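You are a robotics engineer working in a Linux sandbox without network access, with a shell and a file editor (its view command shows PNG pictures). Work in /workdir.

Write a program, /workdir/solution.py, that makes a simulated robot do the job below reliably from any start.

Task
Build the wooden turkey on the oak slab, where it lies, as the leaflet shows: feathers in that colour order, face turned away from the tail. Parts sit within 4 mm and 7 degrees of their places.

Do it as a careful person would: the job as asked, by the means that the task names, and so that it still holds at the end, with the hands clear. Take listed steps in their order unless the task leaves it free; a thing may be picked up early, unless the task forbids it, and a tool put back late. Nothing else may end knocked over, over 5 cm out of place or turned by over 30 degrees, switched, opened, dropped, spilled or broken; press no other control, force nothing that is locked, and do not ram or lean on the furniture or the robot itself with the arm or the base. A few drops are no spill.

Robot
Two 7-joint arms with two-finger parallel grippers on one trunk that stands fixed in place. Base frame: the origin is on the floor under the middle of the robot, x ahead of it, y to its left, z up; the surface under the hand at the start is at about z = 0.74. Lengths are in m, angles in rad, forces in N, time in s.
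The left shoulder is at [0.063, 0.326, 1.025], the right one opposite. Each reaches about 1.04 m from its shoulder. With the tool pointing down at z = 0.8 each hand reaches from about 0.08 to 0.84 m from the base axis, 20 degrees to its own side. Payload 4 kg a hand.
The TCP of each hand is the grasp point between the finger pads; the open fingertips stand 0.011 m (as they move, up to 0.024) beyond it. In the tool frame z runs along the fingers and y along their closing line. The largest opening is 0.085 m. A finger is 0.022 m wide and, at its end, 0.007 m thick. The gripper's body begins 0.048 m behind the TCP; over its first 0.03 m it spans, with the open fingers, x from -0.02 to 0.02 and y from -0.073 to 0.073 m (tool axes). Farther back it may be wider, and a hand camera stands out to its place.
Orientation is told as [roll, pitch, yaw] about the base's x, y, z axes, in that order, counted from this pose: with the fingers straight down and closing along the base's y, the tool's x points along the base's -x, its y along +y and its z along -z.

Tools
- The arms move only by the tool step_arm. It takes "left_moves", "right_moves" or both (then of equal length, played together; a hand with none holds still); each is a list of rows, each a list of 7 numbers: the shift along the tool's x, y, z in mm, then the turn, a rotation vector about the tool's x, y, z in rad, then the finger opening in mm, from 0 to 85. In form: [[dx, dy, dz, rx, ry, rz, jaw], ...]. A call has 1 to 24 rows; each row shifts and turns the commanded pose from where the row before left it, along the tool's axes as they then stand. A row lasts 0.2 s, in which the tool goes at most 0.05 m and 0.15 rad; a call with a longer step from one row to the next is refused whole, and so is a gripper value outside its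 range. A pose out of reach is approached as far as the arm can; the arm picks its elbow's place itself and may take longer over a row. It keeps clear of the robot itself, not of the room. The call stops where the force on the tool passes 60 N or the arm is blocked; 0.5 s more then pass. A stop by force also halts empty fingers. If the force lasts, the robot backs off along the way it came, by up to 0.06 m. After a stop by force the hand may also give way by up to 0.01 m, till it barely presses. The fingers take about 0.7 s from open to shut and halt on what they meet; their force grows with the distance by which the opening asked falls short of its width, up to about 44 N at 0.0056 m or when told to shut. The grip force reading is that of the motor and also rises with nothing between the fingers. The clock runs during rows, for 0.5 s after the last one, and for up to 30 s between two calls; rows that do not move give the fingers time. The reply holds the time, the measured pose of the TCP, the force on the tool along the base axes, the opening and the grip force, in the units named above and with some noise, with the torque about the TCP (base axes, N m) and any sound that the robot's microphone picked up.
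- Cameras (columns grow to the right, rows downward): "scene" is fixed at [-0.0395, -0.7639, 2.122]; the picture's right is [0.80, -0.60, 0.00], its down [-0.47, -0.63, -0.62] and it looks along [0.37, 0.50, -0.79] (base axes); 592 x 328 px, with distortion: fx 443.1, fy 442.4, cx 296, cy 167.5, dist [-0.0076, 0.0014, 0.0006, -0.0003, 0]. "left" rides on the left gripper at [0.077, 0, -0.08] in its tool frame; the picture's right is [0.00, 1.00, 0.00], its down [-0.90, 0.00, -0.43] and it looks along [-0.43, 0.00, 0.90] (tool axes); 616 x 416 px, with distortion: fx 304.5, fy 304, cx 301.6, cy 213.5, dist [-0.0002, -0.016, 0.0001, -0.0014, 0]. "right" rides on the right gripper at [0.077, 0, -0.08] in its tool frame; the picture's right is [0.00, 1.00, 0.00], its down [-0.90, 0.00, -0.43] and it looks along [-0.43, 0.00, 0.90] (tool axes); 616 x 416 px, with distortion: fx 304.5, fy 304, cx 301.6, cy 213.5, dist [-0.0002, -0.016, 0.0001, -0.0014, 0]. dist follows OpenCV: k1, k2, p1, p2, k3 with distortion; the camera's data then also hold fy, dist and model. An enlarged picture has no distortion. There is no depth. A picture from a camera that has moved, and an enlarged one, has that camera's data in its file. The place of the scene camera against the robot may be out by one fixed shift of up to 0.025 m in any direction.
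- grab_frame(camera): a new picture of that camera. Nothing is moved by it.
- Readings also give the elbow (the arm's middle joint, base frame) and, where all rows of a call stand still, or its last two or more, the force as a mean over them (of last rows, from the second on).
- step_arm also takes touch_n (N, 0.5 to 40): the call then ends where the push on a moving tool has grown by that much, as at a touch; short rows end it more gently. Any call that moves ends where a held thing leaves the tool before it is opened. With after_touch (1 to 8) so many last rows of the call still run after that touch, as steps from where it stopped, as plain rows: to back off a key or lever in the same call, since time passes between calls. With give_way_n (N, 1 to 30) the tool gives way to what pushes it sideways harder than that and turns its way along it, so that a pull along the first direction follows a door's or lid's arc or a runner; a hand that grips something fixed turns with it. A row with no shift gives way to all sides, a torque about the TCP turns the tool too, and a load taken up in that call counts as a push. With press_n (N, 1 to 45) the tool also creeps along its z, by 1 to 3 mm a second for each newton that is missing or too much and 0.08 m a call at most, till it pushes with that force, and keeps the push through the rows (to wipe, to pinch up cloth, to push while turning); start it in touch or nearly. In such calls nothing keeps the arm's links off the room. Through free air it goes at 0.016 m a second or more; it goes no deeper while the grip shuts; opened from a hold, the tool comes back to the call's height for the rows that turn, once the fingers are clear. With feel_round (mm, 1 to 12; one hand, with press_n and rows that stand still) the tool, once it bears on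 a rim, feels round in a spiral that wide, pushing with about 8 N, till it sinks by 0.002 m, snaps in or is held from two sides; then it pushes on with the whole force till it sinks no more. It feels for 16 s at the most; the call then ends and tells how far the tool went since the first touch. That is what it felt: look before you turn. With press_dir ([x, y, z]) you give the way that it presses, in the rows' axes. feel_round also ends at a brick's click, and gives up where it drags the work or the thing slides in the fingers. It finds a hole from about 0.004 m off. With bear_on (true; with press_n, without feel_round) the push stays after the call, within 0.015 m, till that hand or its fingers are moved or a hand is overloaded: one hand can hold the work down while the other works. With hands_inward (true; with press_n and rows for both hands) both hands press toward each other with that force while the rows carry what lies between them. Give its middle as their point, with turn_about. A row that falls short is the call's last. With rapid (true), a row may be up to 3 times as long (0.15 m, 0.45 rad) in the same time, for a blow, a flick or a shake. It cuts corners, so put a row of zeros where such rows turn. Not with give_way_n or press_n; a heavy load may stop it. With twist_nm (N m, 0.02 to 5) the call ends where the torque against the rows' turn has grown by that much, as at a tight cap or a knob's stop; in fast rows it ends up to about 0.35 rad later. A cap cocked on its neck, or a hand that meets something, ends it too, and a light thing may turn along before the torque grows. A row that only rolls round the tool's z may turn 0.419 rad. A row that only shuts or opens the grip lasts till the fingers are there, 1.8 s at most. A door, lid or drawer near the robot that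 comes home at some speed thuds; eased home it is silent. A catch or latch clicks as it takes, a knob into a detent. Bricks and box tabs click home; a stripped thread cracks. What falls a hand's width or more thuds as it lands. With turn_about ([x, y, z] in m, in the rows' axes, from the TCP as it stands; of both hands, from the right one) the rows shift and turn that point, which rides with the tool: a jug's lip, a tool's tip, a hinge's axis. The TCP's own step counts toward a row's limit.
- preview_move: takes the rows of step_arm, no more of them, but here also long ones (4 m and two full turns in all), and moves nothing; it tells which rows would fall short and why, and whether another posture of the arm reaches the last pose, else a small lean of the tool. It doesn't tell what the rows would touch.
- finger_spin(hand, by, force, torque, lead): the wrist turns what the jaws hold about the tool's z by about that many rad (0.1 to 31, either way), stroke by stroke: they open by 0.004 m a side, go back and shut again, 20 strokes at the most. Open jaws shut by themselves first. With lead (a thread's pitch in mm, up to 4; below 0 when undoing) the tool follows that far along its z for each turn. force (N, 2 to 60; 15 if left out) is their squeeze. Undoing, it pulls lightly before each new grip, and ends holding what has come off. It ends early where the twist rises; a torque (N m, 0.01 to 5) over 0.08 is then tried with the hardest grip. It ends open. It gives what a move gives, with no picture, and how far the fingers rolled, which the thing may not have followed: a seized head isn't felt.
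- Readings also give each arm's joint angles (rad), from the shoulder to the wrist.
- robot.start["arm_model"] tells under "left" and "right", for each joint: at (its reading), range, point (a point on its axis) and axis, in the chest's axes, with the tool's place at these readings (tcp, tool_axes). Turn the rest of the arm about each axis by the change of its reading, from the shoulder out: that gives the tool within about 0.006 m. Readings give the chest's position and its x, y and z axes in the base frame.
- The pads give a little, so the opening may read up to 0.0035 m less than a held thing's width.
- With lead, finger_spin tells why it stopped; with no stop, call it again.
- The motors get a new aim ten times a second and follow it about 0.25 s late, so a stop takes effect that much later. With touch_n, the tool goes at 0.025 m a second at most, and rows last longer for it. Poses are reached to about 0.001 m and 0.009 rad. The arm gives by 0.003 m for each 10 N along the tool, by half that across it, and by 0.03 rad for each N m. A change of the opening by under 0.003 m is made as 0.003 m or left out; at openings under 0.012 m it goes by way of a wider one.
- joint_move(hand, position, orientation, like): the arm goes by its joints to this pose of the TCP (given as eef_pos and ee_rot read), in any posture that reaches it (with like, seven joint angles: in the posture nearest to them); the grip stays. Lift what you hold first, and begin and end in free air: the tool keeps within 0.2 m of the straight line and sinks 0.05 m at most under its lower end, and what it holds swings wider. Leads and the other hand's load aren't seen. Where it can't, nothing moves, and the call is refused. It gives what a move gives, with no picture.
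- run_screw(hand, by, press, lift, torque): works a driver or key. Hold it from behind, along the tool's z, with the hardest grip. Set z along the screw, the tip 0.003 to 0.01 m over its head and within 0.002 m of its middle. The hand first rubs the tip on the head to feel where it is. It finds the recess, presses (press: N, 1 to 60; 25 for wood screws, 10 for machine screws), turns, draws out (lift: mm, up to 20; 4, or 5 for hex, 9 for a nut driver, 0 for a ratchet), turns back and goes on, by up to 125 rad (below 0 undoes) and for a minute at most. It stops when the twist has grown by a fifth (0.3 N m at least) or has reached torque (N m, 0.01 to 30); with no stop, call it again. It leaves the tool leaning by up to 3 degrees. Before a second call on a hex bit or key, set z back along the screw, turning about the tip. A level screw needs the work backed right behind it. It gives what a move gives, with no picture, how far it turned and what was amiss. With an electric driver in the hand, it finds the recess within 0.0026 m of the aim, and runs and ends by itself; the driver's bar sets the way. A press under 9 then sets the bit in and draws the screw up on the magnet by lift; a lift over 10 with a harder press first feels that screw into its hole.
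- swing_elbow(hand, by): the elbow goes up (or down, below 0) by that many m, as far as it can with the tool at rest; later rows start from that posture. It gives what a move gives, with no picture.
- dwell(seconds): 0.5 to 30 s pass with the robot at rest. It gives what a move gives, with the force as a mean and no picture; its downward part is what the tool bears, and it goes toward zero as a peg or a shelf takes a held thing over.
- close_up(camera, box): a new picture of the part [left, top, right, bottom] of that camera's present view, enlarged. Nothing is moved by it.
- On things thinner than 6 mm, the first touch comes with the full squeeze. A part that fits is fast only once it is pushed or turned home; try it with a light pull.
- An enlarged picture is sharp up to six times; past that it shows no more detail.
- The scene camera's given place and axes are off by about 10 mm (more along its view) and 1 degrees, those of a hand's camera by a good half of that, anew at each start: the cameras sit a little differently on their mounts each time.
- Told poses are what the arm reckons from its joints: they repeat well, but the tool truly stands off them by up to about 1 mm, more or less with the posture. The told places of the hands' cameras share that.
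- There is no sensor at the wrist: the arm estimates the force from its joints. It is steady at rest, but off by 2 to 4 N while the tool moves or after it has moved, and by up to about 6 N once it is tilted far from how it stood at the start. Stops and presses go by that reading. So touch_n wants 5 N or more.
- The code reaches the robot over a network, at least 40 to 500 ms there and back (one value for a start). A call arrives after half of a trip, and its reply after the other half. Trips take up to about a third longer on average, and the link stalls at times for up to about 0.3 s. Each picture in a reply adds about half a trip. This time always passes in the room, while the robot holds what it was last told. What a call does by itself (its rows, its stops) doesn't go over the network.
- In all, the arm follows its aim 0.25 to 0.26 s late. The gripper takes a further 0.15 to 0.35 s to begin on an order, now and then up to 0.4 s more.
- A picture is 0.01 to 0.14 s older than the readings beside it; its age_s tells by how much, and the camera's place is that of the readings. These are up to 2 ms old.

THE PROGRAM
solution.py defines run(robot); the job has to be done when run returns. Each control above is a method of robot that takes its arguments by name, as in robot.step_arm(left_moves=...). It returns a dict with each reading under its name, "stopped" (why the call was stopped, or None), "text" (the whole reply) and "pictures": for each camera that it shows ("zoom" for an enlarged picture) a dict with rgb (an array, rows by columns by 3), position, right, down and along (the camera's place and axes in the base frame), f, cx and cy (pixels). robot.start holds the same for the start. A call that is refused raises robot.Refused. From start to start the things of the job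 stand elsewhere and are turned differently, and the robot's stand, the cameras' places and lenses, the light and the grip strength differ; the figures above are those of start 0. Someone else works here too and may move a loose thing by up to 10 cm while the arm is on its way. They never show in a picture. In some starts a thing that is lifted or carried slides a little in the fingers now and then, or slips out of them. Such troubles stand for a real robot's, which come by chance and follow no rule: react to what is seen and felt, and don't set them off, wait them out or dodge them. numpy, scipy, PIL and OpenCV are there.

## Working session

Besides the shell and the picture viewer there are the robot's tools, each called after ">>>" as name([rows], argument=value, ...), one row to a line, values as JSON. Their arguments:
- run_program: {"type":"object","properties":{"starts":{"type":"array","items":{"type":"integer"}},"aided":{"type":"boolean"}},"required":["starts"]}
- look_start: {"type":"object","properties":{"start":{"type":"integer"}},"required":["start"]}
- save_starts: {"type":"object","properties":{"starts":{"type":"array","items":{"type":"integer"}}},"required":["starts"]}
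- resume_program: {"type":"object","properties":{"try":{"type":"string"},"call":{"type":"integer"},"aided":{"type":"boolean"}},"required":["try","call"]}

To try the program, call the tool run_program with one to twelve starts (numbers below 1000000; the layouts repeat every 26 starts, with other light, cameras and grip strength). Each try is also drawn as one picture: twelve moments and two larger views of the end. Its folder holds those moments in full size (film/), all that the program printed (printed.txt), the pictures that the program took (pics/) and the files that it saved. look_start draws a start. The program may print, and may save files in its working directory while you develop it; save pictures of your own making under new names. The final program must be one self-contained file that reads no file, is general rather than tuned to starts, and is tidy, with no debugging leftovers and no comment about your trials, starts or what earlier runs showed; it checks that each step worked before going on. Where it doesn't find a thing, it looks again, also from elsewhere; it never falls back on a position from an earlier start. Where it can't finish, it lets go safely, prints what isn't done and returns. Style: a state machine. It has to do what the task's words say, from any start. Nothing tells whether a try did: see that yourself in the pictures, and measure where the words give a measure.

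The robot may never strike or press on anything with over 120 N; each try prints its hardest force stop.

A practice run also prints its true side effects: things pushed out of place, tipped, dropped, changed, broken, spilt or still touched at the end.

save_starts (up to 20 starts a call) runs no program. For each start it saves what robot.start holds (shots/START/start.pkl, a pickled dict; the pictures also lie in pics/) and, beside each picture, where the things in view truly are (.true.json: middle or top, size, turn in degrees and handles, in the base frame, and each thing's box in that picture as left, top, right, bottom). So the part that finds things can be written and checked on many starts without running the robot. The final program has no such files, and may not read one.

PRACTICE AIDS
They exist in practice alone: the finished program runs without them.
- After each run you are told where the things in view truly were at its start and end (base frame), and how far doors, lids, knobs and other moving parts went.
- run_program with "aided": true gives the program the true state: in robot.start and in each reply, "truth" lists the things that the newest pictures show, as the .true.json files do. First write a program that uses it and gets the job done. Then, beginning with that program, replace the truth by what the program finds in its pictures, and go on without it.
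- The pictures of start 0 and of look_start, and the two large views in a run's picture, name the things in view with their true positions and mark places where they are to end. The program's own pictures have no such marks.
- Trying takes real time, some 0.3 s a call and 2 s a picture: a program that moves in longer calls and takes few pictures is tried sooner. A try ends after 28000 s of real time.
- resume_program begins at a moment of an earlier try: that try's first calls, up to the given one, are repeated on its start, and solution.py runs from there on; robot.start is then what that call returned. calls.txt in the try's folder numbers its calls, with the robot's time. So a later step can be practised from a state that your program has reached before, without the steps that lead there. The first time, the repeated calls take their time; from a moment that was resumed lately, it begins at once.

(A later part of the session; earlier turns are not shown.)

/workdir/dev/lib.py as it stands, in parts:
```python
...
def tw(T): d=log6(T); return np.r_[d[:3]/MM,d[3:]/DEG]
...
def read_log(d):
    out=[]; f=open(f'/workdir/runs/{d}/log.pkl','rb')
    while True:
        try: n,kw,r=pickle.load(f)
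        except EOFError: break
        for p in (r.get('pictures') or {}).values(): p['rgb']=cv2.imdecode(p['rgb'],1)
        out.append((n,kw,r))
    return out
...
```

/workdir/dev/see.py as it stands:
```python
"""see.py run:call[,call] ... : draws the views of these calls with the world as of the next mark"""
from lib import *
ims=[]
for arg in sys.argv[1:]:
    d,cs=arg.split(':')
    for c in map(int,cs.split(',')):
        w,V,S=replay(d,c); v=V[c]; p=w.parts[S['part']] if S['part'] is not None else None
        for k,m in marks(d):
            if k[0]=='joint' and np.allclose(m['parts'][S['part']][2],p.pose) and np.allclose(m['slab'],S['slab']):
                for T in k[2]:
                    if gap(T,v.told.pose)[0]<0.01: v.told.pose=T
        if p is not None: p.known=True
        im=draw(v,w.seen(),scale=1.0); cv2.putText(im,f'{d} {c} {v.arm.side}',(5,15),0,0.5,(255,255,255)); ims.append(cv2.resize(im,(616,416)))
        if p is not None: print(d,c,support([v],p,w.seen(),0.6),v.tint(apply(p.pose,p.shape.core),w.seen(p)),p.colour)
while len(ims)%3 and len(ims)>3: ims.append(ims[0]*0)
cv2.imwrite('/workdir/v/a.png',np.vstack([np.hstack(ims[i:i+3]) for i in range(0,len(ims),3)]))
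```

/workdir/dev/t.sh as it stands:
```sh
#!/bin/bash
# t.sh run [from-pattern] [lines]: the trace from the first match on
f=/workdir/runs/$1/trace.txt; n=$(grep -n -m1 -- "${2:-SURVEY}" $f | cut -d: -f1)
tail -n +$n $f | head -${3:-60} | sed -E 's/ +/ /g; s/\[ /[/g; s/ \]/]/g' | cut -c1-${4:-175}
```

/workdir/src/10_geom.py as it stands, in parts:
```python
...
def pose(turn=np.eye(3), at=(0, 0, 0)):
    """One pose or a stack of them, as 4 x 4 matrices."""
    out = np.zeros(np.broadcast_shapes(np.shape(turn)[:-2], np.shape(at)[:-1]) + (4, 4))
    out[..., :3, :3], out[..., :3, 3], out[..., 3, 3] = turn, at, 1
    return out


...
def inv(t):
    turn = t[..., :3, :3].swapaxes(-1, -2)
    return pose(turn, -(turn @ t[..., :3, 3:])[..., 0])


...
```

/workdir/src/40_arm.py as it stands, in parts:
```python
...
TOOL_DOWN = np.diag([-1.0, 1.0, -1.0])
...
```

```bash
cd /workdir && grep -n "TROUBLE\|DROP" runs/015_start19/trace.txt | cut -c1-200; dev/t.sh 015_start19 "PICK tail" 130 170
```

```text
21:  DROP tail start [ 746.7  -236.    849.59]
28:  TROUBLE AIM the tail and its place are not clearly seen
124:  TROUBLE INSERT the red feather does not go in
190:  TROUBLE INSERT the red feather does not go in
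258:  TROUBLE INSERT the red feather does not go in
324:  TROUBLE INSERT the red feather does not go in
499:  TROUBLE PICK the orange feather is not where it was
515:  DROP orange feather aim [628.54 117.63 925.7 ]
516:  TROUBLE AIM the orange feather slipped out of the left hand
527:  TROUBLE PICK the fingers shut to 0.0 mm on the orange feather
577:  DROP red feather aim [629.94 144.67 886.81]
578:  TROUBLE AIM the red feather slipped out of the left hand
588:  TROUBLE PICK no way to bring the red feather to its place
593:  TROUBLE PICK no way to bring the red feather to its place
598:  TROUBLE PICK no way to bring the red feather to its place
603:  TROUBLE PICK no way to bring the red feather to its place
608:  TROUBLE PICK no way to bring the red feather to its place
[38|91s] PICK tail
 take right w20 c0.3 at[0. -26.46 102.53] z[0. 0.5 -0.87] dir [0. 0.5 -0.87] corr [1.32 -0.42 -0.68 -0. -0.07 -0.05] open 44
 opening 19.9 F [2.9 2.4 0.1] err [0.14 0.58 0.05 -0.26 -0.03 -0.05]
[46|111s] DECIDE tail
 hold [0.9669950487037052] 0.97 moved(tool axes) [-0.65 -1.38 -0.5 -0.37 0.05 0.04]
 DROP tail start [746.7 -236. 849.59]
 not dropped 19.900000000000002
[49|115s] CARRY tail
 place right dir [-0. 0.5 -0.87] watch [-0.34 -0.76 -0.56]
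[50|118s] AIM tail
 hold [0.3618592958011919, 0.8930075732054599] 0.2 moved(tool axes) [0. -0. -0. 0. 0. 0.]
 joint[52] [0.36 0.89] tip [3.62 0.88 25.56] rot [0.29 -0.55 -0.08] part [0. 0. 0. 0. 0. 0.] host [-0.93 0.13 0.02]
 TROUBLE AIM the tail and its place are not clearly seen
[52|118s] RECOVER tail
[52|118s] DECIDE tail
 hold [0.5100548293582822] 0.56 moved(tool axes) [-16.79 0.47 26.39 -6.31 -40.06 -1.75]
[53|118s] CARRY tail
 place right dir [-0.09 0.94 -0.34] watch [0.83 0.01 -0.56]
[57|142s] AIM tail
 hold [0.8830275246662418, 0.971734883877586] 0.91 moved(tool axes) [10.74 -0.48 2.55 -0.64 -20.92 -1.97]
 joint[59] [0.88 0.97] tip [7.07 -40.68 23.43] rot [-20.52 -3.4 2.05] part [7.2 -41.69 1.66 -20.64 -3.44 2.01] host [0.02 -0.87 0.05]
[60|148s] DECIDE tail
 hold [0.9620542554172412] 0.97 moved(tool axes) [0.41 0.09 -0.19 -0.04 -0.23 0.22]
[61|148s] HAND_OVER tail
 park left
 hold [0.9638396134798967] 0.97 moved(tool axes) [0.14 1.47 1.29 0.26 0.28 0.46]
 take left w20 c0.5 at[0. 37.42 94.12] z[-0. -0.71 -0.71] dir [-0.38 -0.72 -0.57] corr [-0.72 -1.04 -1.26 -0.28 -0.12 -0.47] open 40
 opening 19.9 F [1.1 -1.2 1.1] err [0.47 0.33 -0.1 0.22 -0.18 -0.21]
[73|171s] DECIDE tail
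 hold [0.9436895584899656] 0.96 moved(tool axes) [-0.45 0.41 -0.38 0.23 0.02 -0.26]
[74|171s] CARRY tail
 place left dir [-0. -0.7 -0.71] watch [0.73 0.57 -0.37]
[76|181s] AIM tail
 hold [0.8574667376623203, 0.9479558224979925] 0.89 moved(tool axes) [-0.16 -0.12 0.37 0.45 -0.33 0.28]
 joint[78] [0.86 0.95] tip [1.21 -1.97 21.69] rot [0.18 -0.56 0.25] part [1.05 0.4 -0.58 0.33 -0.51 0.12] host [0.77 1.81 -0.23]
 hold [0.8833938626902863, 0.9302334018050266] 0.91 moved(tool axes) [-0.02 0.12 -0.02 -0.14 0.24 -0.2]
 joint[82] [0.88 0.93] tip [-0.73 -0.38 9.29] rot [-0.29 0.35 0.26] part [-0.5 -0.36 0.16 -0.24 0.24 0.04] host [0.13 -0.21 0.25]
 hold [0.8804088856921456, 0.9523480992715787] 0.91 moved(tool axes) [0.27 0.29 0.27 -0.14 0.07 -0.01]
 joint[86] [0.88 0.95] tip [0.15 0.2 3.64] rot [0.01 -0. -0.31] part [-0.52 -0.5 0.05 -0.07 0.11 -0.09] host [-0.17 -0.01 0.04]
[86|194s] INSERT tail
 before push: tip [0.38 0.33 1.24]
 push 4.5 None tip [0.12 0.2 -4.] F [0.7 1.01 1.8]
 push 18.5 None tip [0.23 -0.15 -16.4] F [-1.4 0.01 4.2]
 hold [0.9207429467183753, 0.9475287850235903] 0.94 moved(tool axes) [0.11 -0.26 -0.05 -0.71 0.08 -0.37]
 joint[95] [0.92 0.95] tip [-1.01 -0.38 -16.37] rot [-0.45 0.83 -0.11] part [-1.16 -0.16 0.18 -0.07 0.76 -0.24] host [0.07 0.03 0.16]
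[95|208s] RELEASE tail
 joint[100] [0.96 0.95] tip [-0. -0.39 -16.55] rot [-0.18 0.2 0.01] part [0.68 0. -0.38 0.11 -0.77 0.21] host [-0.07 0.1 -0.31]
[100|212s] CHOOSE tail
[100|212s] PICK red feather
 park left
 take right w6 c0.3 at[0. -4.56 89.9] z[0. 0.5 -0.87] dir [0. 0.5 -0.87] corr [-0.06 -1.26 -0.01 0.02 -0.07 -0.1] open 30
 opening 6.0 F [3.6 1. -1.1] err [-0.61 0.42 -0.22 -0.57 0.19 0.1]
[110|236s] DECIDE red feather
 hold [0.869850997767816] 0.9 moved(tool axes) [-0.32 -0.68 -0.02 -4.01 -0.84 3.15]
[111|236s] CARRY red feather
 place right dir [0.06 0.49 -0.87] watch [0.8 -0.22 -0.56]
[114|249s] AIM red feather
 hold [0.9571790011266136, 0.9277051199309159] 0.97 moved(tool axes) [0.51 3.06 -0.37 3.42 0.52 -4.21]
 joint[116] [0.96 0.93] tip [-0.84 -1.18 22.5] rot [-0.73 -0.92 4.89] part [-1.3 -1.22 0.59 -0.59 -0.8 5.35] host [-0.47 -0.29 -0.]
 hold [0.949825132725299, 0.9043177085598177] 0.96 moved(tool axes) [1.55 0.03 -1.44 -0.58 -1.16 -1.26]
 joint[120] [0.95 0.9] tip [-1.92 1.25 8.43] rot [0.92 1.49 0.49] part [-1.75 1.18 2. 1.17 1.12 0.8] host [0.41 -1.07 1.57]
 hold [0.9486667978944036, 0.9495328435744395] 0.96 moved(tool axes) [-0.29 -0.1 0.59 0.1 0.35 0.11]
 joint[124] [0.95 0.95] tip [-0. -0.95 3.96] rot [-0.47 -0.36 -0.8] part [0.32 -0.6 -0.62 -0.35 -0.13 -0.05] host [-0.21 0.73 -0.97]
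[124|263s] INSERT red feather
 before push: tip [-0.25 -0.25 1.93]
 push 4.5 None tip [2.21 0.52 0.7] F [-1.13 0.86 8.42]
[129|270s] AIM red feather
 hold [0.952397168767178, 0.9543776748440963] 0.96 moved(tool axes) [0.43 0.52 0.51 0.02 0. -0.03]
 joint[131] [0.95 0.95] tip [1.38 -0.48 5.93] rot [0.04 0.07 0.77] part [-0.53 -0.63 -0.23 -0. 0. 0.04] host [-0.03 0.01 -0.06]
[131|270s] INSERT red feather
 before push: tip [0.24 0.08 2.41]
 push 4.5 None tip [2.23 0.76 0.38] F [-1.61 1.47 5.09]
[134|275s] AIM red feather
 hold [0.9544868907442158, 0.9573802352921501] 0.96 moved(tool axes) [-1.03 -0.44 -0.2 0.04 -0. -0.]
 joint[136] [0.95 0.96] tip [2.87 1.58 6.25] rot [0.2 -0.3 0.24] part [0.53 0.97 -0.36 0. -0.04 0.02] host [0.01 0.7 0.02]
 hold [0.9520822027905825, 0.9459183412444215] 0.96 moved(tool axes) [0.34 -0.1 0.01 -0.08 -0.02 0.04]
 joint[140] [0.95 0.95] tip [0.27 -0.6 8.71] rot [-0.19 0. -0.76] part [0.01 -0.27 0.17 0.02 0.05 -0.08] host [0.08 -0.1 0.12]
 hold [0.9493287823994359, 0.9299193249480824] 0.96 moved(tool axes) [-0.2 0.32 -0.06 0.06 0.15 -0.01]
 joint[144] [0.95 0.93] tip [-0.84 -0.32 4.2] rot [-0.32 0.19 0.36] part [-0.23 -0.03 -0.05 -0.16 -0.05 0.03] host [-0.16 -0.34 -0.62]
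[144|280s] INSERT red feather
 before push: tip [0.69 0.36 1.36]
 push 4.5 None tip [2.1 -0.1 0.69] F [-1.01 1.11 8.12]
[151|292s] AIM red feather
 hold [0.9547537723442053, 0.9436971853541877] 0.97 moved(tool axes) [-0.18 -0.05 -0.21 -0.07 -0.09 -0.05]
 joint[153] [0.95 0.94] tip [2.28 0.14 5.59] rot [0.22 -0.34 0.25] part [-0.06 0.41 0.08 0.09 0.08 0.01] host [0.01 0.56 0.32]
 hold [0.9504419573411208, 0.936634832243933] 0.96 moved(tool axes) [-0.08 -0.08 0.59 0.03 0.09 0.03]
 joint[157] [0.95 0.94] tip [0.06 -1.13 8.43] rot [-0.26 -0.1 -0.77] part [0.14 -0.38 -0.54 -0.09 -0.04 -0.01] host [0.17 -0.1 0.06]
 hold [0.9525802316498112, 0.9337948244433759] 0.96 moved(tool axes) [0.19 -0.09 -0.07 -0.06 -0.01 0.09]
 joint[161] [0.95 0.93] tip [0.41 0.15 4.19] rot [-0.06 0.2 0.23] part [0.06 -0.11 0.16 0.01 0. -0.11] host [-0. 0.04 -0.19]
[161|297s] INSERT red feather
 before push: tip [-0.54 0.1 2.28]
 push 4.5 None tip [0.71 0.01 0.51] F [-0.6 2.64 5.66]
[165|303s] AIM red feather
 hold [0.9581082580435789, 0.9449244381837894] 0.97 moved(tool axes) [0.75 0.14 -0.49 0.01 0.01 0.01]
 joint[167] [0.96 0.94] tip [1.15 -0.25 5.79] rot [-0.03 -0.13 0.24] part [-0.15 -0.39 0.8 -0.01 -0.01 -0.] host [-0.29 -0.24 0.27]
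[167|303s] INSERT red feather
 before push: tip [0.3 0.65 2.62]
 push 4.5 None tip [2.31 1.16 0.93] F [-0.51 -0.26 6.08]
[171|309s] AIM red feather
 hold [0.9549195967552745, 0.9504649129000626] 0.97 moved(tool axes) [-0.41 -0.09 0.32 0.08 -0.18 -0.19]
 joint[173] [0.95 0.95] tip [3.1 2.34 5.12] rot [0. -0.43 -0.01] part [0.1 0.44 -0.49 0.17 0.02 0.21] host [0.13 0.43 0.08]
 hold [0.951625971082721, 0.9327682555107845] 0.96 moved(tool axes) [0.63 -0.34 -0.55 -0.08 -0.19 0.03]
 joint[177] [0.95 0.93] tip [-0.68 0.99 9.51] rot [0.34 0.39 0.02] part [0.23 0.04 0.79 0.2 0.04 -0.06] host [0.1 -0.6 0.41]
 hold [0.9531557309908072, 0.9439963988694905] 0.96 moved(tool axes) [-0.73 0.55 0.44 0.03 0.25 0.07]
 joint[181] [0.95 0.94] tip [0.51 0.75 3.49] rot [-0.02 -0.48 -0.22] part [-0.43 0.03 -0.75 -0.25 -0.06 -0.05] host [-0.29 0.33 -0.36]
[181|314s] INSERT red feather
 before push: tip [0.01 -1.22 1.9]
 push 4.5 None tip [0.92 -0.49 0.59] F [-0.71 0.48 6.03]
 TROUBLE INSERT the red feather does not go in
[184|318s] RECOVER red feather
[185|321s] DECIDE red feather
 hold [0.9416640081187557] 0.96 moved(tool axes) [-0.51 -0.78 0.6 0.29 1.86 1.31]
[186|321s] CARRY red feather
 place right dir [0.01 0.51 -0.86] watch [0.8 -0.22 -0.56]
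[187|324s] AIM red feather
 hold [0.9635493393850046, 0.9134642406286223] 0.97 moved(tool axes) [0.27 0.5 -0.33 -0.25 -1.91 -1.27]
 joint[189] [0.96 0.91] tip [-2.79 2.76 23.04] rot [2.03 0.47 1.13] part [-1.71 2.87 0.31 1.91 0.82 1.01] host [0.21 0.38 -0.27]
 hold [0.9521978703051409, 0.9308318839026292] 0.96 moved(tool axes) [-0.8 0.14 0.38 -0.06 0.08 0.07]
 joint[193] [0.95 0.93] tip [-0.64 -0.24 9.04] rot [0.01 0.07 0.21] part [-0.14 0.37 -0.73 -0.08 0.02 -0.09] host [0.02 0.77 -0.7]
 hold [0.9538817177702257, 0.9544500755581925] 0.96 moved(tool axes) [0.81 -0.03 -0.51 0.01 -0. -0.03]
 joint[197] [0.95 0.95] tip [0.8 -0.93 3.75] rot [0.05 -0.29 -0.22] part [-0.01 -0.43 0.86 0. 0.01 0.03] host [0.17 -0.77 0.82]
[197|334s] INSERT red feather
 before push: tip [0.04 -0.19 2.16]
 push 4.5 None tip [1.45 0.34 0.56] F [-2.02 1.23 7.72]
[201|339s] AIM red feather
 hold [0.957274380613454, 0.9507212897659153] 0.97 moved(tool axes) [-0.27 -0.05 -0. 0.08 0.01 -0.02]
 joint[203] [0.96 0.95] tip [1.29 -0.39 6.27] rot [-0.46 -0.13 -0.46] part [0.16 0.2 -0.14 -0.02 -0.06 0.06] host [-0.13 0.12 -0.14]
 hold [0.9533701989971701, 0.9278050167170163] 0.96 moved(tool axes) [0.97 0.09 -0.64 -0.19 -0.26 -0.06]
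 joint[207] [0.95 0.93] tip [-0.4 0.96 8.94] rot [0.7 0.34 0.36] part [-0.42 -0.08 1.03 0.27 0.19 -0.04] host [-0.01 -0.59 0.53]
 hold [0.9553641965409722, 0.951851780111662] 0.97 moved(tool axes) [-0.29 -0.1 0.57 0.21 0.3 -0.09]
```

View /workdir/runs/015_start19/film.png

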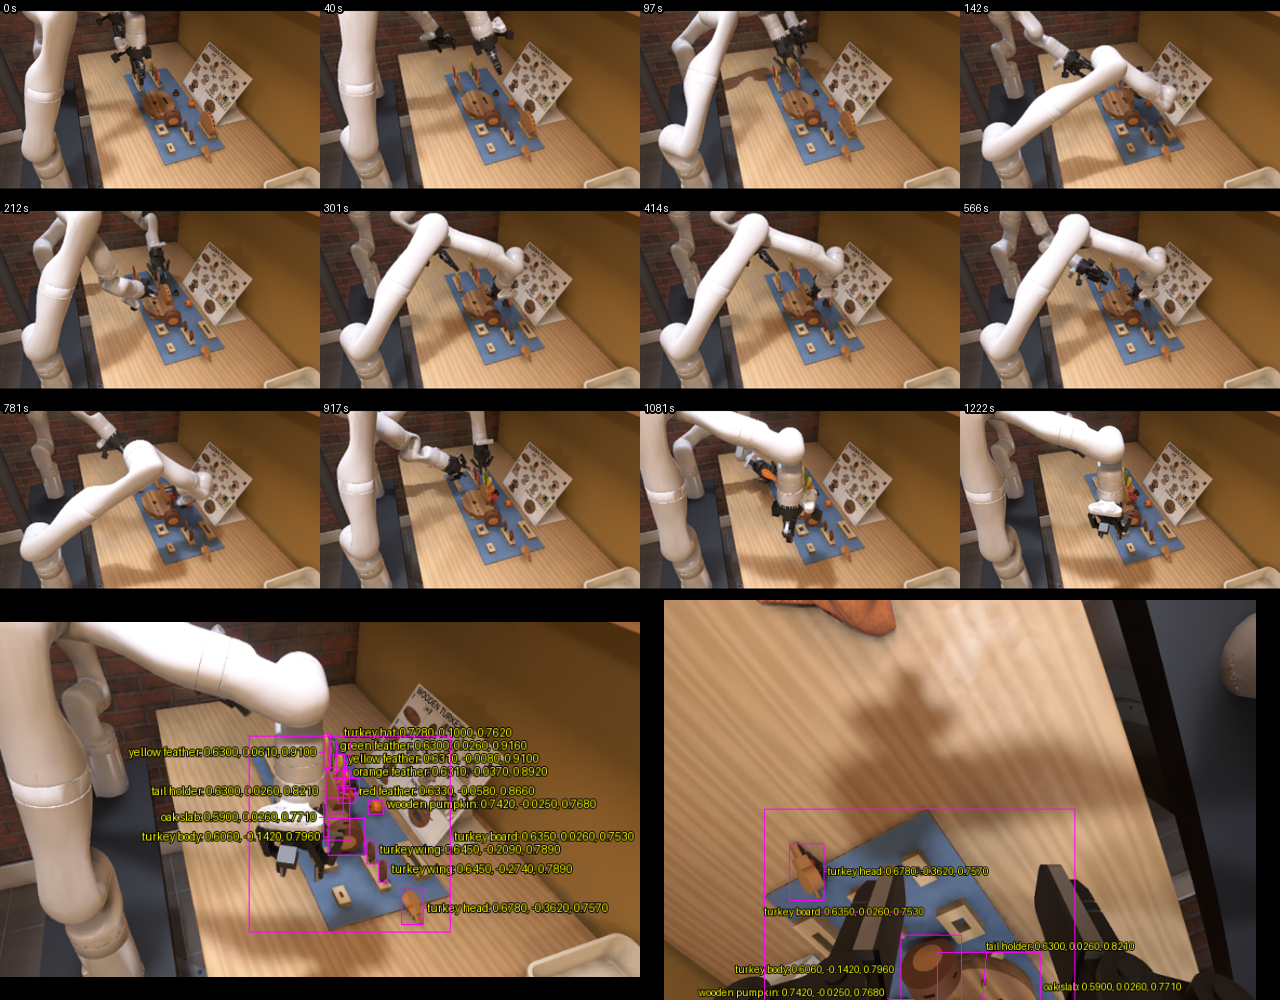

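```bash
cd /workdir && cat dev/lib.py | head -60; cat dev/c.py; cat > dev/jd.py <<'E'
from lib import *
d,a,b=sys.argv[1],int(sys.argv[2]),int(sys.argv[3])
C=calls(d) if 'calls' in globals() else None
E

```

```text
import os,pickle,glob,json,time,sys
for _f in sorted(glob.glob('/workdir/src/*.py')): exec(compile(open(_f).read(),_f,'exec'))
np.set_printoptions(precision=2,suppress=True,linewidth=170)
sys.path.insert(0,'/workdir/dev')
from rect import tile
def load(f): return pickle.load(open(f,'rb'))
def tw(T): d=log6(T); return np.r_[d[:3]/MM,d[3:]/DEG]
def draw(view,things,others=(),scale=1.0,col=(0,255,0)):
    im=cv2.resize(view.rgb[:,:,::-1],None,fx=scale,fy=scale,interpolation=cv2.INTER_CUBIC)
    for t in things:
        p,w=view.outline(t,[*things,*others])
        for u in (view.project(p)+0.5)*scale-0.5: cv2.circle(im,(int(u[0]*16),int(u[1]*16)),9,col,-1,cv2.LINE_AA,4)
    return im
def start_of(s): return load(f'/workdir/shots/{s}/start.pkl')
def truth_of(s):
    T={}
    for c in ['scene','left','right']:
        for t in json.load(open(f'/workdir/shots/{s}/pics/000_{c}.true.json'))['things']: T[(t['name'],tuple(t['centre']))]=t
    return list(T.values())
def read_log(d):
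    out=[]; f=open(f'/workdir/runs/{d}/log.pkl','rb')
    while True:
        try: n,kw,r=pickle.load(f)
        except EOFError: break
        for p in (r.get('pictures') or {}).values(): p['rgb']=cv2.imdecode(p['rgb'],1)
        out.append((n,kw,r))
    return out
def data_views(d):
    """world after calibration, and the views by mark"""
    L=read_log(d); w=World(L[0][2]); rig=Rig(None,w); V={'calib':[rig.view(a,a.picture) for a in w.arms]}; key='calib'; truth={}
    for n,kw,r in L:
        for t in r.get('truth') or []: truth[t['name']]=t
        if n=='mark':
            if kw[0]=='calib':
                w.board,w.slab,w.leaflet=Thing(BOARD,kw[1]),Thing(SLAB,kw[1]),Thing(LEAFLET,kw[1]@LEAFLET_PLACE)
                for a,m in zip(w.arms,kw[2]): a.mount.put(m)
            key=kw[0]
        elif n in('step_arm','joint_move') and 'refused' not in r:
            rig.note(r,w.left if 'left_moves' in kw or kw.get('hand')=='left' else w.right,None)
        elif n in('grab_frame','close_up'):
            a=w.left if kw['camera']=='left' else w.right; V.setdefault(key,[]).append(rig.view(a,list(r['pictures'].values())[0]))
    return w,V,truth
def marks(d):
    out=[]; f=open(f'/workdir/runs/{d}/log.pkl','rb')
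    while True:
        try: n,kw,r=pickle.load(f)
        except EOFError: break
        if n=='mark': out.append((kw,r))
    return out
def restore(w,S):
    if S['board'] is None: return
    w.board,w.slab,w.leaflet=Thing(BOARD,S['board']),Thing(SLAB,S['slab']),Thing(LEAFLET,S['leaflet'])
    if S['parts']:
        w.parts=parts_in_order(w.slab,[p[1] for p in S['parts'][1:8]])
        for p,(n,c,X,k,s) in zip(w.parts,S['parts']): p.put(X); p.known=k; p.seated=s
    for a,(m,blue,load,hold,g,jaw,aim) in zip(w.arms,S['arms']):
        a.mount.put(m); a.blue=blue; a.load=None if load is None else w.parts[load]; a.hold=hold; a.grasp=g and Grasp(*g); a.jaw=jaw; a.aim=aim
def replay(d,call,state=None):
    """world as of the first mark at or after a call number, and the views so far as (call, view)"""
    f=open(f'/workdir/runs/{d}/log.pkl','rb'); k=0; V=[]; rows=[]
from lib import *
d,a,b=sys.argv[1],int(sys.argv[2]),int(sys.argv[3]); L=[x for x in read_log(d) if x[0]!='mark']
for k in range(a,b+1):
    n,kw,r=L[k]
    if n in('close_up','grab_frame') or 'refused' in r: print(k,n,r.get('refused','')); continue
    s='left' if 'left_moves' in kw or kw.get('hand')=='left' else 'right'
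    print(k,n,s,len(kw.get(s+'_moves') or []),np.array(r[s+'_eef_pos'])*1000,'F',r[s+'_force'],'open',round(r[s+'_opening']*1000,1),'grip',r[s+'_grip_force'],r['stopped'],[l for l in r['text'].split('\n') if 'sound' in l or 'heard' in l])
```

```bash
cd /workdir && cat > dev/jd.py <<'E'
"""jd.py RUN A B: commanded step vs. measured step (tool axes) and joint changes (mrad)"""
from lib import *
d,a,b=sys.argv[1],int(sys.argv[2]),int(sys.argv[3]); L=[x for x in read_log(d) if x[0]!='mark']
last={}
for k in range(0,b+1):
    n,kw,r=L[k]
    if n in('close_up','grab_frame') or 'refused' in r: continue
    P={s:(pose(Rotation.from_euler("xyz", r[f"{s}_ee_rot"]).as_matrix() @ TOOL_DOWN,r[f'{s}_eef_pos']),np.array(r[f'{s}_joint angles'])) for s in('left','right')}
    if k>=a:
        s='left' if 'left_moves' in kw or kw.get('hand')=='left' else 'right'
        rows=np.array(kw.get(s+'_moves') or [[0]*7]); 
        print(k,s,len(rows),'cmd',rows[:,:3].sum(0).round(1),'got',tw(inv(last[s][0])@P[s][0]).round(1),'dq',((P[s][1]-last[s][1])*1000).round(0),'F',r[s+'_force'],r['stopped'] or '')
    last=P
print(P[s][1])
E
./py dev/jd.py 015_start19 117 185
```

```text
117 right 4 cmd [-1.9 -2.7  3.5] got [-1.6 -2.5  4.1 -2.9 -0.5  3.8] dq [-19.  42.  -4. -76.   7.  77. -96.] F [0.6, 1.9, -0.3] 
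118 right 3 cmd [-5.1 -0.   7.7] got [-5.8 -0.2  8.  -0.7 -0.2 -0.2] dq [  7.  16.  -7. -18.  -2.   4. -10.] F [0.9, 1.2, -0.8] 
121 right 2 cmd [-2.2  0.4  3.4] got [-2.4  0.4  2.   0.9  0.6  1. ] dq [ 19. -11.   7.  21.  -2. -28. -19.] F [1.9, 1.6, 0.4] 
122 right 2 cmd [ 0.1 -0.1  1.8] got [0.2 0.6 2.5 0.  0.5 0.6] dq [  7.   2.   5.   2.   4.  -6. -14.] F [3.2, -0.4, -1.5] 
125 right 4 cmd [-1.  -0.4  1.1] got [-1.3 -0.6  0.7  0.4 -0.3 -0.8] dq [  0.  -4.  -7.   7.  -6. -10.  17.] F [1.3, 0.7, -0.4] 
126 right 2 cmd [-0.2  0.4  0.6] got [0.1 0.9 1.  0.  0.  0. ] dq [ 0.  0.  0.  5.  0. -4.  2.] F [1.4, 0.6, -0.7] 
127 right 2 cmd [-0.3 -0.1 -0. ] got [-0.1  0.  -0.2  0.   0.   0. ] dq [0. 0. 0. 0. 0. 2. 0.] F [1.3, 0.5, -0.6] 
128 right 6 cmd [-3.3  0.2  5.5] got [-1.1 -2.5  0.8  0.1 -0.2 -0.3] dq [ -1.   6.  -3. -10.  -1.   0.   2.] F [0.2, -6.4, 4.3] 
129 right 4 cmd [ 5.  -2.  -9.2] got [ 2.7 -0.3 -4.5 -0.2  0.1 -0.1] dq [-9. -4.  0. -6.  7. 11.  1.] F [1.3, 1.6, -0.4] 
132 right 4 cmd [-2.2  1.5  2.7] got [-1.9  1.5  2.9 -0.2 -0.2  0.7] dq [  3.   2.  -2.   4.  -4.  -2. -12.] F [1.6, -0.9, 0.5] 
133 right 7 cmd [-3.6  0.2  5.9] got [-1.7 -1.5  1.4  0.2 -0.   0.1] dq [ 2.  2. -2. -4. -2. -5. -5.] F [0.0, -4.6, 4.3] 
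134 right 4 cmd [ 5.  -2.1 -9.1] got [ 2.9 -0.2 -4.9  0.   0.   0. ] dq [-7. -6.  0.  0.  4.  7.  2.] F [1.1, 2.6, 0.0] 
137 right 2 cmd [ 2.6  2.3 -1.7] got [ 2.8  1.8 -1.3 -0.1  0.   0. ] dq [  9.   2.  28.  11. -16.  12.  17.] F [0.8, 1.1, -0.5] 
138 right 2 cmd [-0.2  0.5 -0.4] got [-0.3  0.1 -0.1 -0.5  0.4  0.4] dq [  2.   7.   2. -16.   7.  14. -17.] F [0.6, 1.2, -0.7] 
141 right 2 cmd [-2.3  0.5  3.2] got [-3.   0.9  3.   0.4 -0.4 -0.8] dq [  3.  -5.  -7.  14.  -7. -18.  19.] F [2.4, 1.4, -1.3] 
142 right 2 cmd [ 0.3 -0.4  0.8] got [ 0.5 -0.2  0.9 -0.1  0.5  0. ] dq [ 5.  3.  4. -5.  7.  2. -9.] F [3.1, 1.8, 0.1] 
145 right 3 cmd [-0.8 -1.4  1.5] got [-0.2 -1.2  1.6  0.3 -0.5  0.4] dq [ -3.   0.  -4.   7. -10.  -9.   4.] F [2.0, -0.5, -0.7] 
146 right 2 cmd [-0.5  0.2  0.5] got [-1.  -0.5  0.5  0.1  0.   0. ] dq [ 2.  2.  0. -4.  0. -1. -2.] F [2.4, 0.1, -0.6] 
147 right 2 cmd [0.1 0.5 0.1] got [ 0.1 -0.  -0.   0.   0.   0. ] dq [-2. -2.  0.  2.  0.  0.  0.] F [2.4, 0.0, -0.5] 
148 right 2 cmd [0.  0.5 0.2] got [-0.4  1.1  0.2  0.   0.   0. ] dq [ 2. -1.  0.  3.  0. -2.  0.] F [2.5, -0.5, -1.2] 
149 right 2 cmd [ 0.3 -0.1  0. ] got [ 0.  -0.   0.1  0.   0.   0. ] dq [0. 0. 0. 0. 0. 0. 0.] F [2.4, -0.4, -1.1] 
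150 right 6 cmd [-3.   0.2  5. ] got [-0.2 -1.2  0.7  0.1  0.2  0.2] dq [ 1.  1.  0. -1.  1. -4. -4.] F [1.4, -6.9, 3.9] 
151 right 4 cmd [ 4.6 -1.9 -8.4] got [ 2.4 -0.7 -3.9 -0.1 -0.2 -0.1] dq [-8. -1. -2. -5.  2. 11.  4.] F [1.2, 1.5, -0.8] 
154 right 2 cmd [ 1.7  1.6 -3. ] got [ 1.   1.5 -3.4 -0.2  0.5  0. ] dq [ 1. -6.  6. -2. 12.  5. -7.] F [0.1, 1.9, -2.2] 
155 right 2 cmd [0.6 0.1 0.4] got [ 1.1  0.1  0.6 -0.4 -0.1  0.2] dq [-5.  7. -4. -7.  0. 11. -4.] F [2.9, 1.5, -1.7] 
158 right 2 cmd [-2.7  0.1  3. ] got [-2.   1.   2.9  0.4 -0.6 -0.9] dq [  0.  -5.  -9.  15. -10. -18.  25.] F [1.8, 0.5, -1.4] 
159 right 2 cmd [-0.9 -0.9  0.5] got [-1.3 -1.6  0.5 -0.2  0.4  0. ] dq [  4.   5.   4. -13.   7.   5. -14.] F [2.7, -0.8, -2.6] 
162 right 3 cmd [-0.6  1.6  1.6] got [-0.9  1.7  1.9  0.3 -0.   0.5] dq [  5.  -3.   0.  13.  -4. -10.  -4.] F [2.0, 1.2, -1.4] 
163 right 2 cmd [-0.2  0.2  0.2] got [-0.  -0.  -0.2  0.   0.   0. ] dq [0. 0. 0. 0. 0. 0. 0.] F [2.1, 1.1, -1.4] 
164 right 7 cmd [-3.5  0.2  5.8] got [-1.  -1.   1.5  0.1  0.1  0.1] dq [ 3.  2. -2. -3.  0. -5. -5.] F [1.5, -2.5, 3.7] 
165 right 4 cmd [ 5.  -2.  -8.9] got [ 2.4 -0.9 -4.2 -0.1 -0.1 -0.2] dq [-8. -2.  0. -5.  6. 10.  4.] F [1.2, 0.3, -2.7] 
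168 right 3 cmd [-2.6  1.1  2.2] got [-2.5  1.2  2.5  0.1 -0.   0.1] dq [ 5.  0. -2.  3. -2. -5. -4.] F [1.4, -0.3, 0.8] 
169 right 2 cmd [-0.4  0.1  0.3] got [ 0.1 -0.1 -0.3  0.   0.   0. ] dq [ 0. -2.  0.  0.  0.  0.  0.] F [1.2, -0.1, 0.7] 
170 right 7 cmd [-3.7  0.2  6.1] got [-1.3 -1.4  1.2  0.1 -0.   0.5] dq [  2.   4.   0.  -3.  -2.  -4. -10.] F [0.7, -5.5, 3.5] 
171 right 4 cmd [ 5.1 -2.6 -9. ] got [ 1.6 -1.  -4.2 -0.1 -0.  -0. ] dq [-9. -2. -1. -7.  5. 11. -2.] F [0.5, 3.1, -1.8] 
174 right 2 cmd [ 4.1  2.2 -2.1] got [ 5.1  1.9 -1.8  0.   0.   0. ] dq [-5. -5.  0. 14.  2. -2. 14.] F [0.9, 0.9, -0.7] 
175 right 2 cmd [-1.   0.4 -0.4] got [-1.4  0.7 -1.2 -0.7 -0.1 -0.3] dq [ -6.   5.  -2. -18.   4.  18.  -5.] F [0.9, 1.5, -1.5] 
178 right 2 cmd [-1.7 -0.   3.7] got [-1.4  0.1  3.9  0.3  0.7 -0.1] dq [ 14.   0.   3.   7.   5. -16.  -6.] F [0.3, 0.3, -1.5] 
179 right 2 cmd [-1.1 -0.   1.1] got [-1.4 -0.1  1.1  0.4 -0.6  0.3] dq [  0.  -4.  -5.  11. -11. -11.   2.] F [0.7, 0.6, -1.5] 
182 right 3 cmd [ 0.9 -0.2  1.7] got [ 1.  -0.5  2.5 -0.7 -0.1 -0.2] dq [ -8.  13.  -3. -16.   2.  14.   2.] F [1.9, 0.8, -0.8] 
183 right 6 cmd [-3.3  0.2  5.5] got [-1.3 -0.5  0.7  0.2 -0.   0.1] dq [ 3. -2. -2.  2. -2. -5. -5.] F [1.2, -4.2, 2.6] 
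184 right 4 cmd [ 4.3 -2.  -8.7] got [ 2.1 -1.4 -4.5 -0.1  0.  -0.1] dq [ -9.   0.   0. -11.   6.  12.   1.] F [2.2, 1.0, 0.1] 
185 right 6 cmd [ 22.8  -1.2 -37.6] got [ 23.   -0.7 -37.9   0.    0.    0. ] dq [-50. -28.  35. -10.  17.  72.  33.] F [1.0, 1.9, -0.4] 
[ 0.36  0.81  0.6   1.28 -0.96  1.36 -1.2 ]
```

```bash
cd /workdir/dev && python3 see.py 015_start19:123,124,130,131,160,161
```

```text
015_start19 123 (0.9427507129564653, 83) [ 1.34  0.5  -0.41] red
015_start19 124 (0.6411285980362085, 247) [ 1.28  0.37 -0.33] red
015_start19 130 (0.7215399687523439, 82) [ 1.25  0.49 -0.46] red
015_start19 131 (0.8009743248620229, 247) [ 1.28  0.36 -0.41] red
015_start19 160 (0.9692262906593668, 82) [ 1.33  0.49 -0.4 ] red
015_start19 161 (0.5709400396572636, 251) [ 1.29  0.37 -0.49] red
```

View /workdir/v/a.png

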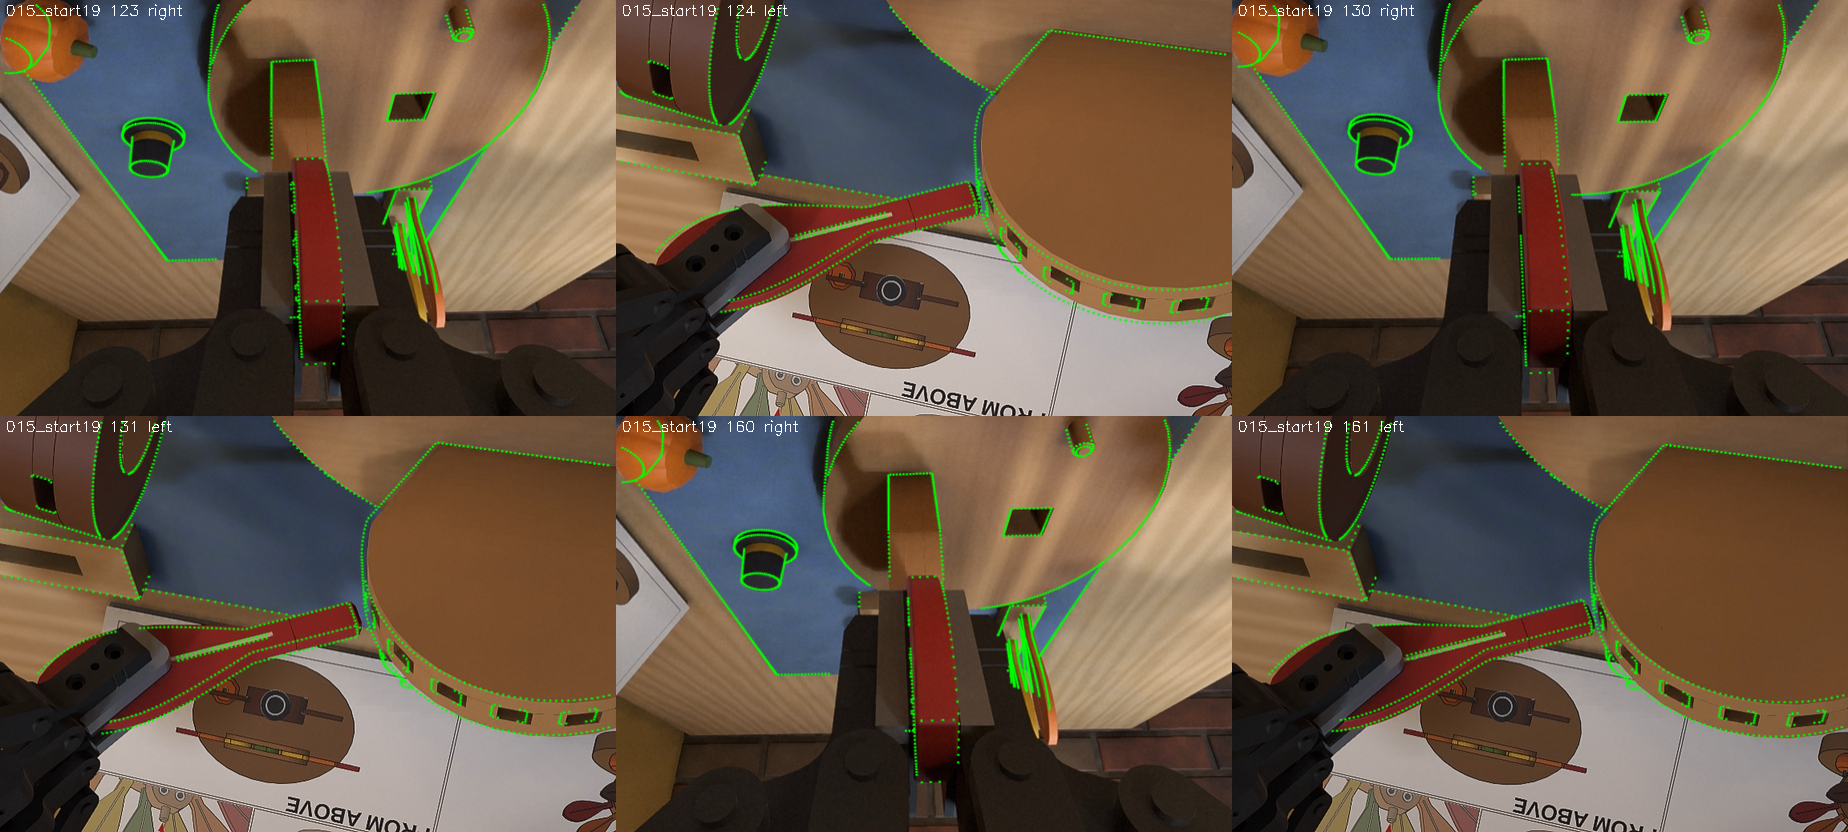

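```bash
cd /workdir && grep -n "before push\|push 4.5" runs/015_start19/trace.txt | sed -E 's/ +/ /g' | paste - - | cut -c1-170 | head -40; python3 dev/tries.py 015; python3 dev/tries.py 014; cat dev/tries.py
```

```text
56: before push: tip [0.38 0.33 1.24]	57: push 4.5 None tip [ 0.12 0.2 -4. ] F [0.7 1.01 1.8 ]
80: before push: tip [-0.25 -0.25 1.93]	81: push 4.5 None tip [2.21 0.52 0.7 ] F [-1.13 0.86 8.42]
86: before push: tip [0.24 0.08 2.41]	87: push 4.5 None tip [2.23 0.76 0.38] F [-1.61 1.47 5.09]
96: before push: tip [0.69 0.36 1.36]	97: push 4.5 None tip [ 2.1 -0.1 0.69] F [-1.01 1.11 8.12]
106: before push: tip [-0.54 0.1 2.28]	107: push 4.5 None tip [0.71 0.01 0.51] F [-0.6 2.64 5.66]
112: before push: tip [0.3 0.65 2.62]	113: push 4.5 None tip [2.31 1.16 0.93] F [-0.51 -0.26 6.08]
122: before push: tip [ 0.01 -1.22 1.9 ]	123: push 4.5 None tip [ 0.92 -0.49 0.59] F [-0.71 0.48 6.03]
138: before push: tip [ 0.04 -0.19 2.16]	139: push 4.5 None tip [1.45 0.34 0.56] F [-2.02 1.23 7.72]
148: before push: tip [0.06 0.4 1.01]	149: push 4.5 None tip [2.25 0.58 0.55] F [-0.43 -1.07 8.72]
158: before push: tip [ 0.6 -0.14 2.86]	159: push 4.5 None tip [ 2.35 -0.88 0.85] F [ 0.69 -0.23 6.66]
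168: before push: tip [-0.64 0.35 1.72]	169: push 4.5 None tip [0.79 0.62 0.84] F [-0.63 1.35 7.69]
178: before push: tip [-0.35 0.96 1.63]	179: push 4.5 None tip [1.68 1.46 0.7 ] F [-0.83 2.61 8.52]
188: before push: tip [ 0.43 -0.88 2.06]	189: push 4.5 None tip [ 1.84 -0.19 0.84] F [ 0.48 -0.37 6.7 ]
204: before push: tip [0.37 0.18 2.16]	205: push 4.5 None tip [ 2. -0.01 0.3 ] F [0.31 0.04 7.17]
214: before push: tip [0.3 0.18 1.96]	215: push 4.5 None tip [ 1.62 -0.42 0.73] F [-1.24 0.13 6.63]
226: before push: tip [1.23 0.22 1.6 ]	227: push 4.5 None tip [ 2.3 -0.02 0.52] F [-1.99 1.59 7.76]
236: before push: tip [-0.92 -0.37 2.36]	237: push 4.5 None tip [ 0.92 -0.41 0.44] F [0.15 0.69 6.85]
246: before push: tip [-0.14 0.56 2.01]	247: push 4.5 None tip [1.42 0.9 0.65] F [0.38 1.08 8.57]
256: before push: tip [ 0.18 -1.31 1.43]	257: push 4.5 None tip [ 1.9 -0.58 0.72] F [0.53 0.9 9.73]
272: before push: tip [0.19 0.21 1.26]	273: push 4.5 None tip [ 1.26 -0.09 0.53] F [-0.18 0.07 5.91]
282: before push: tip [ 0.36 -0.15 1.54]	283: push 4.5 None tip [2.36 0.6 0.6 ] F [-0.64 2. 7.37]
292: before push: tip [0.84 0.09 2.19]	293: push 4.5 None tip [ 2.07 -0.46 0.39] F [-0.65 0.47 7.86]
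302: before push: tip [-1.04 0.12 1.72]	303: push 4.5 None tip [ 0.68 -0.11 0.69] F [-1.35 1.05 7.26]
312: before push: tip [-0.18 0.8 1.94]	313: push 4.5 None tip [1.68 1.24 0.51] F [-1.36 2.07 6.09]
322: before push: tip [-0.27 -0.91 1.81]	323: push 4.5 None tip [ 1.97 -1.4 0.59] F [-1.04 -0.69 7.79]
338: before push: tip [-0.12 0.29 2.52]	339: push 4.5 None tip [1.95 0.74 2.15] F [-0.3 0.33 10.01]
350: before push: tip [ 0.15 -0.43 2.71]	351: push 4.5 None tip [2.46 0.29 2.37] F [-1.91 1.29 9.75]
360: before push: tip [1.13 0.28 2.68]	361: push 4.5 None tip [2.88 0.11 2.12] F [-0.31 -0.15 10.21]
370: before push: tip [-0.88 0.05 2.08]	371: push 4.5 None tip [1.84 0.35 1.91] F [-1.82 0.13 8.96]
380: before push: tip [0.39 0.85 2.5 ]	381: push 4.5 None tip [3.23 1.21 2.25] F [-1.22 0.75 9.09]
392: before push: tip [-0.23 -1.07 1.84]	393: push 4.5 None tip [ 0.09 -0.99 -3.89] F [ 1.71 1.43 -2.28]
419: before push: tip [-0.09 -0.06 2.34]	420: push 4.5 None tip [ 0.26 0.4 -5.07] F [-0.09 -0.3 -1.45]
443: before push: tip [0.15 0.08 2.61]	444: push 4.5 None tip [ 0.15 0.56 -4.02] F [-0.09 0.25 1.83]
467: before push: tip [-0.01 -0.16 2.87]	468: push 4.5 None tip [ 0.39 -0.28 -4.43] F [ 1.61 0.79 -0.5 ]
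490: before push: tip [-0.24 0.17 2.35]	491: push 4.5 None tip [-0.47 0.49 -4.2 ] F [ 1. -0.67 1.25]
562: before push: tip [ 0.2 -0.28 1.49]	563: push 4.5 None tip [-0.33 -0.52 -3.81] F [ 2.7 -0.94 0.77]
tail 111111111111
feather 21111111111111111111111111112111111211111111311113011111111111111121117131111
body 11111111
pumpkin 2111111411
wing 41111111121111121111
head 111111111
hat 11111111
tail 11111111
feather 21111111116111121111113211111111111211111141111111111111
body 11111111
pumpkin 11111111
wing 711111111111111
head 111211
hat 1111111
import re,glob,sys,numpy as np
from collections import defaultdict
D=defaultdict(list)
for f in sorted(glob.glob(f'/workdir/runs/{sys.argv[1]}*/trace.txt')):
    n=0;k=0
    for l in open(f):
        m=re.match(r'\[.*\] (\w+) (.*)',l)
        if m:
            if m.group(1)=='INSERT': n+=1
            if m.group(1)=='RELEASE': k+=1; D[m.group(2).split()[-1]].append(n); n=0
for k,v in D.items(): print(k,''.join(map(str,v)))
```

```bash
cd /workdir && cat dev/mkrestore.py; cut -c1-200 dev/restore.py | head; cat dev/exp1.py | head -40; grep -rl "feel_round" runs/*/solution.py | head; sed -n 120,128p runs/015_start19/calls.txt | cut -c1-200
```

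```text
"""mkrestore.py run call [STATE]: writes dev/restore.py, which puts back the machine's state at the last mark of that call"""
from lib import *
import base64,zlib,inspect
d,call=sys.argv[1],int(sys.argv[2]); f=open(f'/workdir/runs/{d}/log.pkl','rb'); k=0; last=None
while True:
    try: n,kw,r=pickle.load(f)
    except EOFError: break
    if n=='start':
        st={x:y for x,y in r.items() if x not in('truth','text')}; last=st
        st['pictures']={c:dict(p,rgb=cv2.imdecode(p['rgb'],1).shape) for c,p in r['pictures'].items()}
    elif n=='mark':
        if k==call and (len(sys.argv)<4 or kw[0] in(sys.argv[3],'end') or 'S' not in globals()): S=r
    else:
        k+=1
        if k>call: break
        if 'left_eef_pos' in r: last={x:y for x,y in r.items() if x.startswith(('left_','right_'))}
blob=base64.b64encode(zlib.compress(pickle.dumps((st,last,S)))).decode()
src=open('/workdir/dev/lib.py').read(); src=src[src.index('def restore('):src.index('def replay(')]
open('/workdir/dev/restore.py','w').write(f'''

import base64,zlib
_ST,_LAST,_S=_pk.loads(zlib.decompress(base64.b64decode({blob!r})))
for _p in _ST['pictures'].values(): _p['rgb']=np.zeros(_p['rgb'],np.uint8)
START0=_ST; FIRST={sys.argv[3] if len(sys.argv)>3 else 'CHOOSE'!r}
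{src}
def RESTORE(b):
    restore(b.world,_S); b.part=None if _S['part'] is None else b.world.parts[_S['part']]
    for a in b.world.arms: a.read(_LAST)
''')


import base64,zlib
_ST,_LAST,_S=_pk.loads(zlib.decompress(base64.b64decode('eJzVWXlATFv8b5kSRQhZehQeyU5I8s4k3k0p5FkfMtWtaUzNNIvqZX1J8kZKF9kSniU7PU+FTqlsRVpFtKfdFM8LFb9z753pVZoWv39+v/NHc+75fu85n+92vt/vbTvjwHUDJWpsIQwlPYQ
for _p in _ST['pictures'].values(): _p['rgb']=np.zeros(_p['rgb'],np.uint8)
START0=_ST; FIRST='CHOOSE'
def restore(w,S):
    if S['board'] is None: return
    w.board,w.slab,w.leaflet=Thing(BOARD,S['board']),Thing(SLAB,S['slab']),Thing(LEAFLET,S['leaflet'])
    if S['parts']:

def EXPERIMENT(b,R,mark):
    w,rig=b.world,b.rig; L,Rt=w.left,w.right
    rig.park(Rt); rig.park(L)
    # gripper portraits
    for roll in (0,90):
        T=pose(TOOL_DOWN,(0.45,0.12,1.0))@spin(EZ,roll); j,c=L.chain.follow(T[None,None],L.joints); rig.travel(L,j[0,0],T)
        c=apply(T,np.array([0,0,-0.07]))
        if roll==0: rig.take_viewpoint(Rt,[c+0.09*all_ways(20)],along(EY),ranges=(0.4,),lowest=0)
        for o in (6,36,85):
            rig.grip(L,o); R.dwell(seconds=0.5); mark('hand',roll,o); rig.zoom(Rt,c,0.115)
    rig.park(L); rig.park(Rt)
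    body=b.part=w.parts[8]
    g=grasps_round(EY,(0,0,53),80,(-16,))[11]; g.tool=shift(0,0,53)@pose(TOOL_DOWN)@shift(z=-16-fingertip(80))
    way=w.ways(Rt,body,body.pose,[g],lift_of(body),(5,),False)[0]; rig.grip(Rt,85); rig.travel(Rt,way.joints[0],way.path[0])
    v=rig.zoom(Rt,body.centre,0.075); v.told.put(v.told.guess); P=body.pose; body.put(P,doubt(2,1.5,pose(at=body.shape.centre))); refine([v],[body],w.seen(),(3,2,1.3,0.8,0.5))
    b.take(way,body.pose@inv(P)@way.path[1])
    for k in range(2):
        b.see_hold(Rt,[rig.zoom(Rt,body.centre,0.075)]); say(Rt.opening)
        if k==0: rig.move(Rt,[shift(z=25)@Rt.aim],0.25)
    for k in range(3):
        r=R.dwell(seconds=10); rig.note(r,Rt,None); b.see_hold(Rt,[rig.zoom(Rt,body.centre,0.075)]); say(Rt.opening,r['right_grip_force'])
    rig.move(Rt,[shift(z=60)@Rt.aim,shift(0,100,60)@Rt.aim,shift(z=60)@Rt.aim],1.0); b.see_hold(Rt,[rig.zoom(Rt,body.centre,0.075)])
runs/006_start8/solution.py
120 256.7 s close_up
121 262.4 s step_arm
122 263.4 s step_arm
123 263.5 s close_up
124 263.6 s close_up
125 265.3 s step_arm
126 266.2 s step_arm
127 267.2 s step_arm
128 268.9 s step_arm
```

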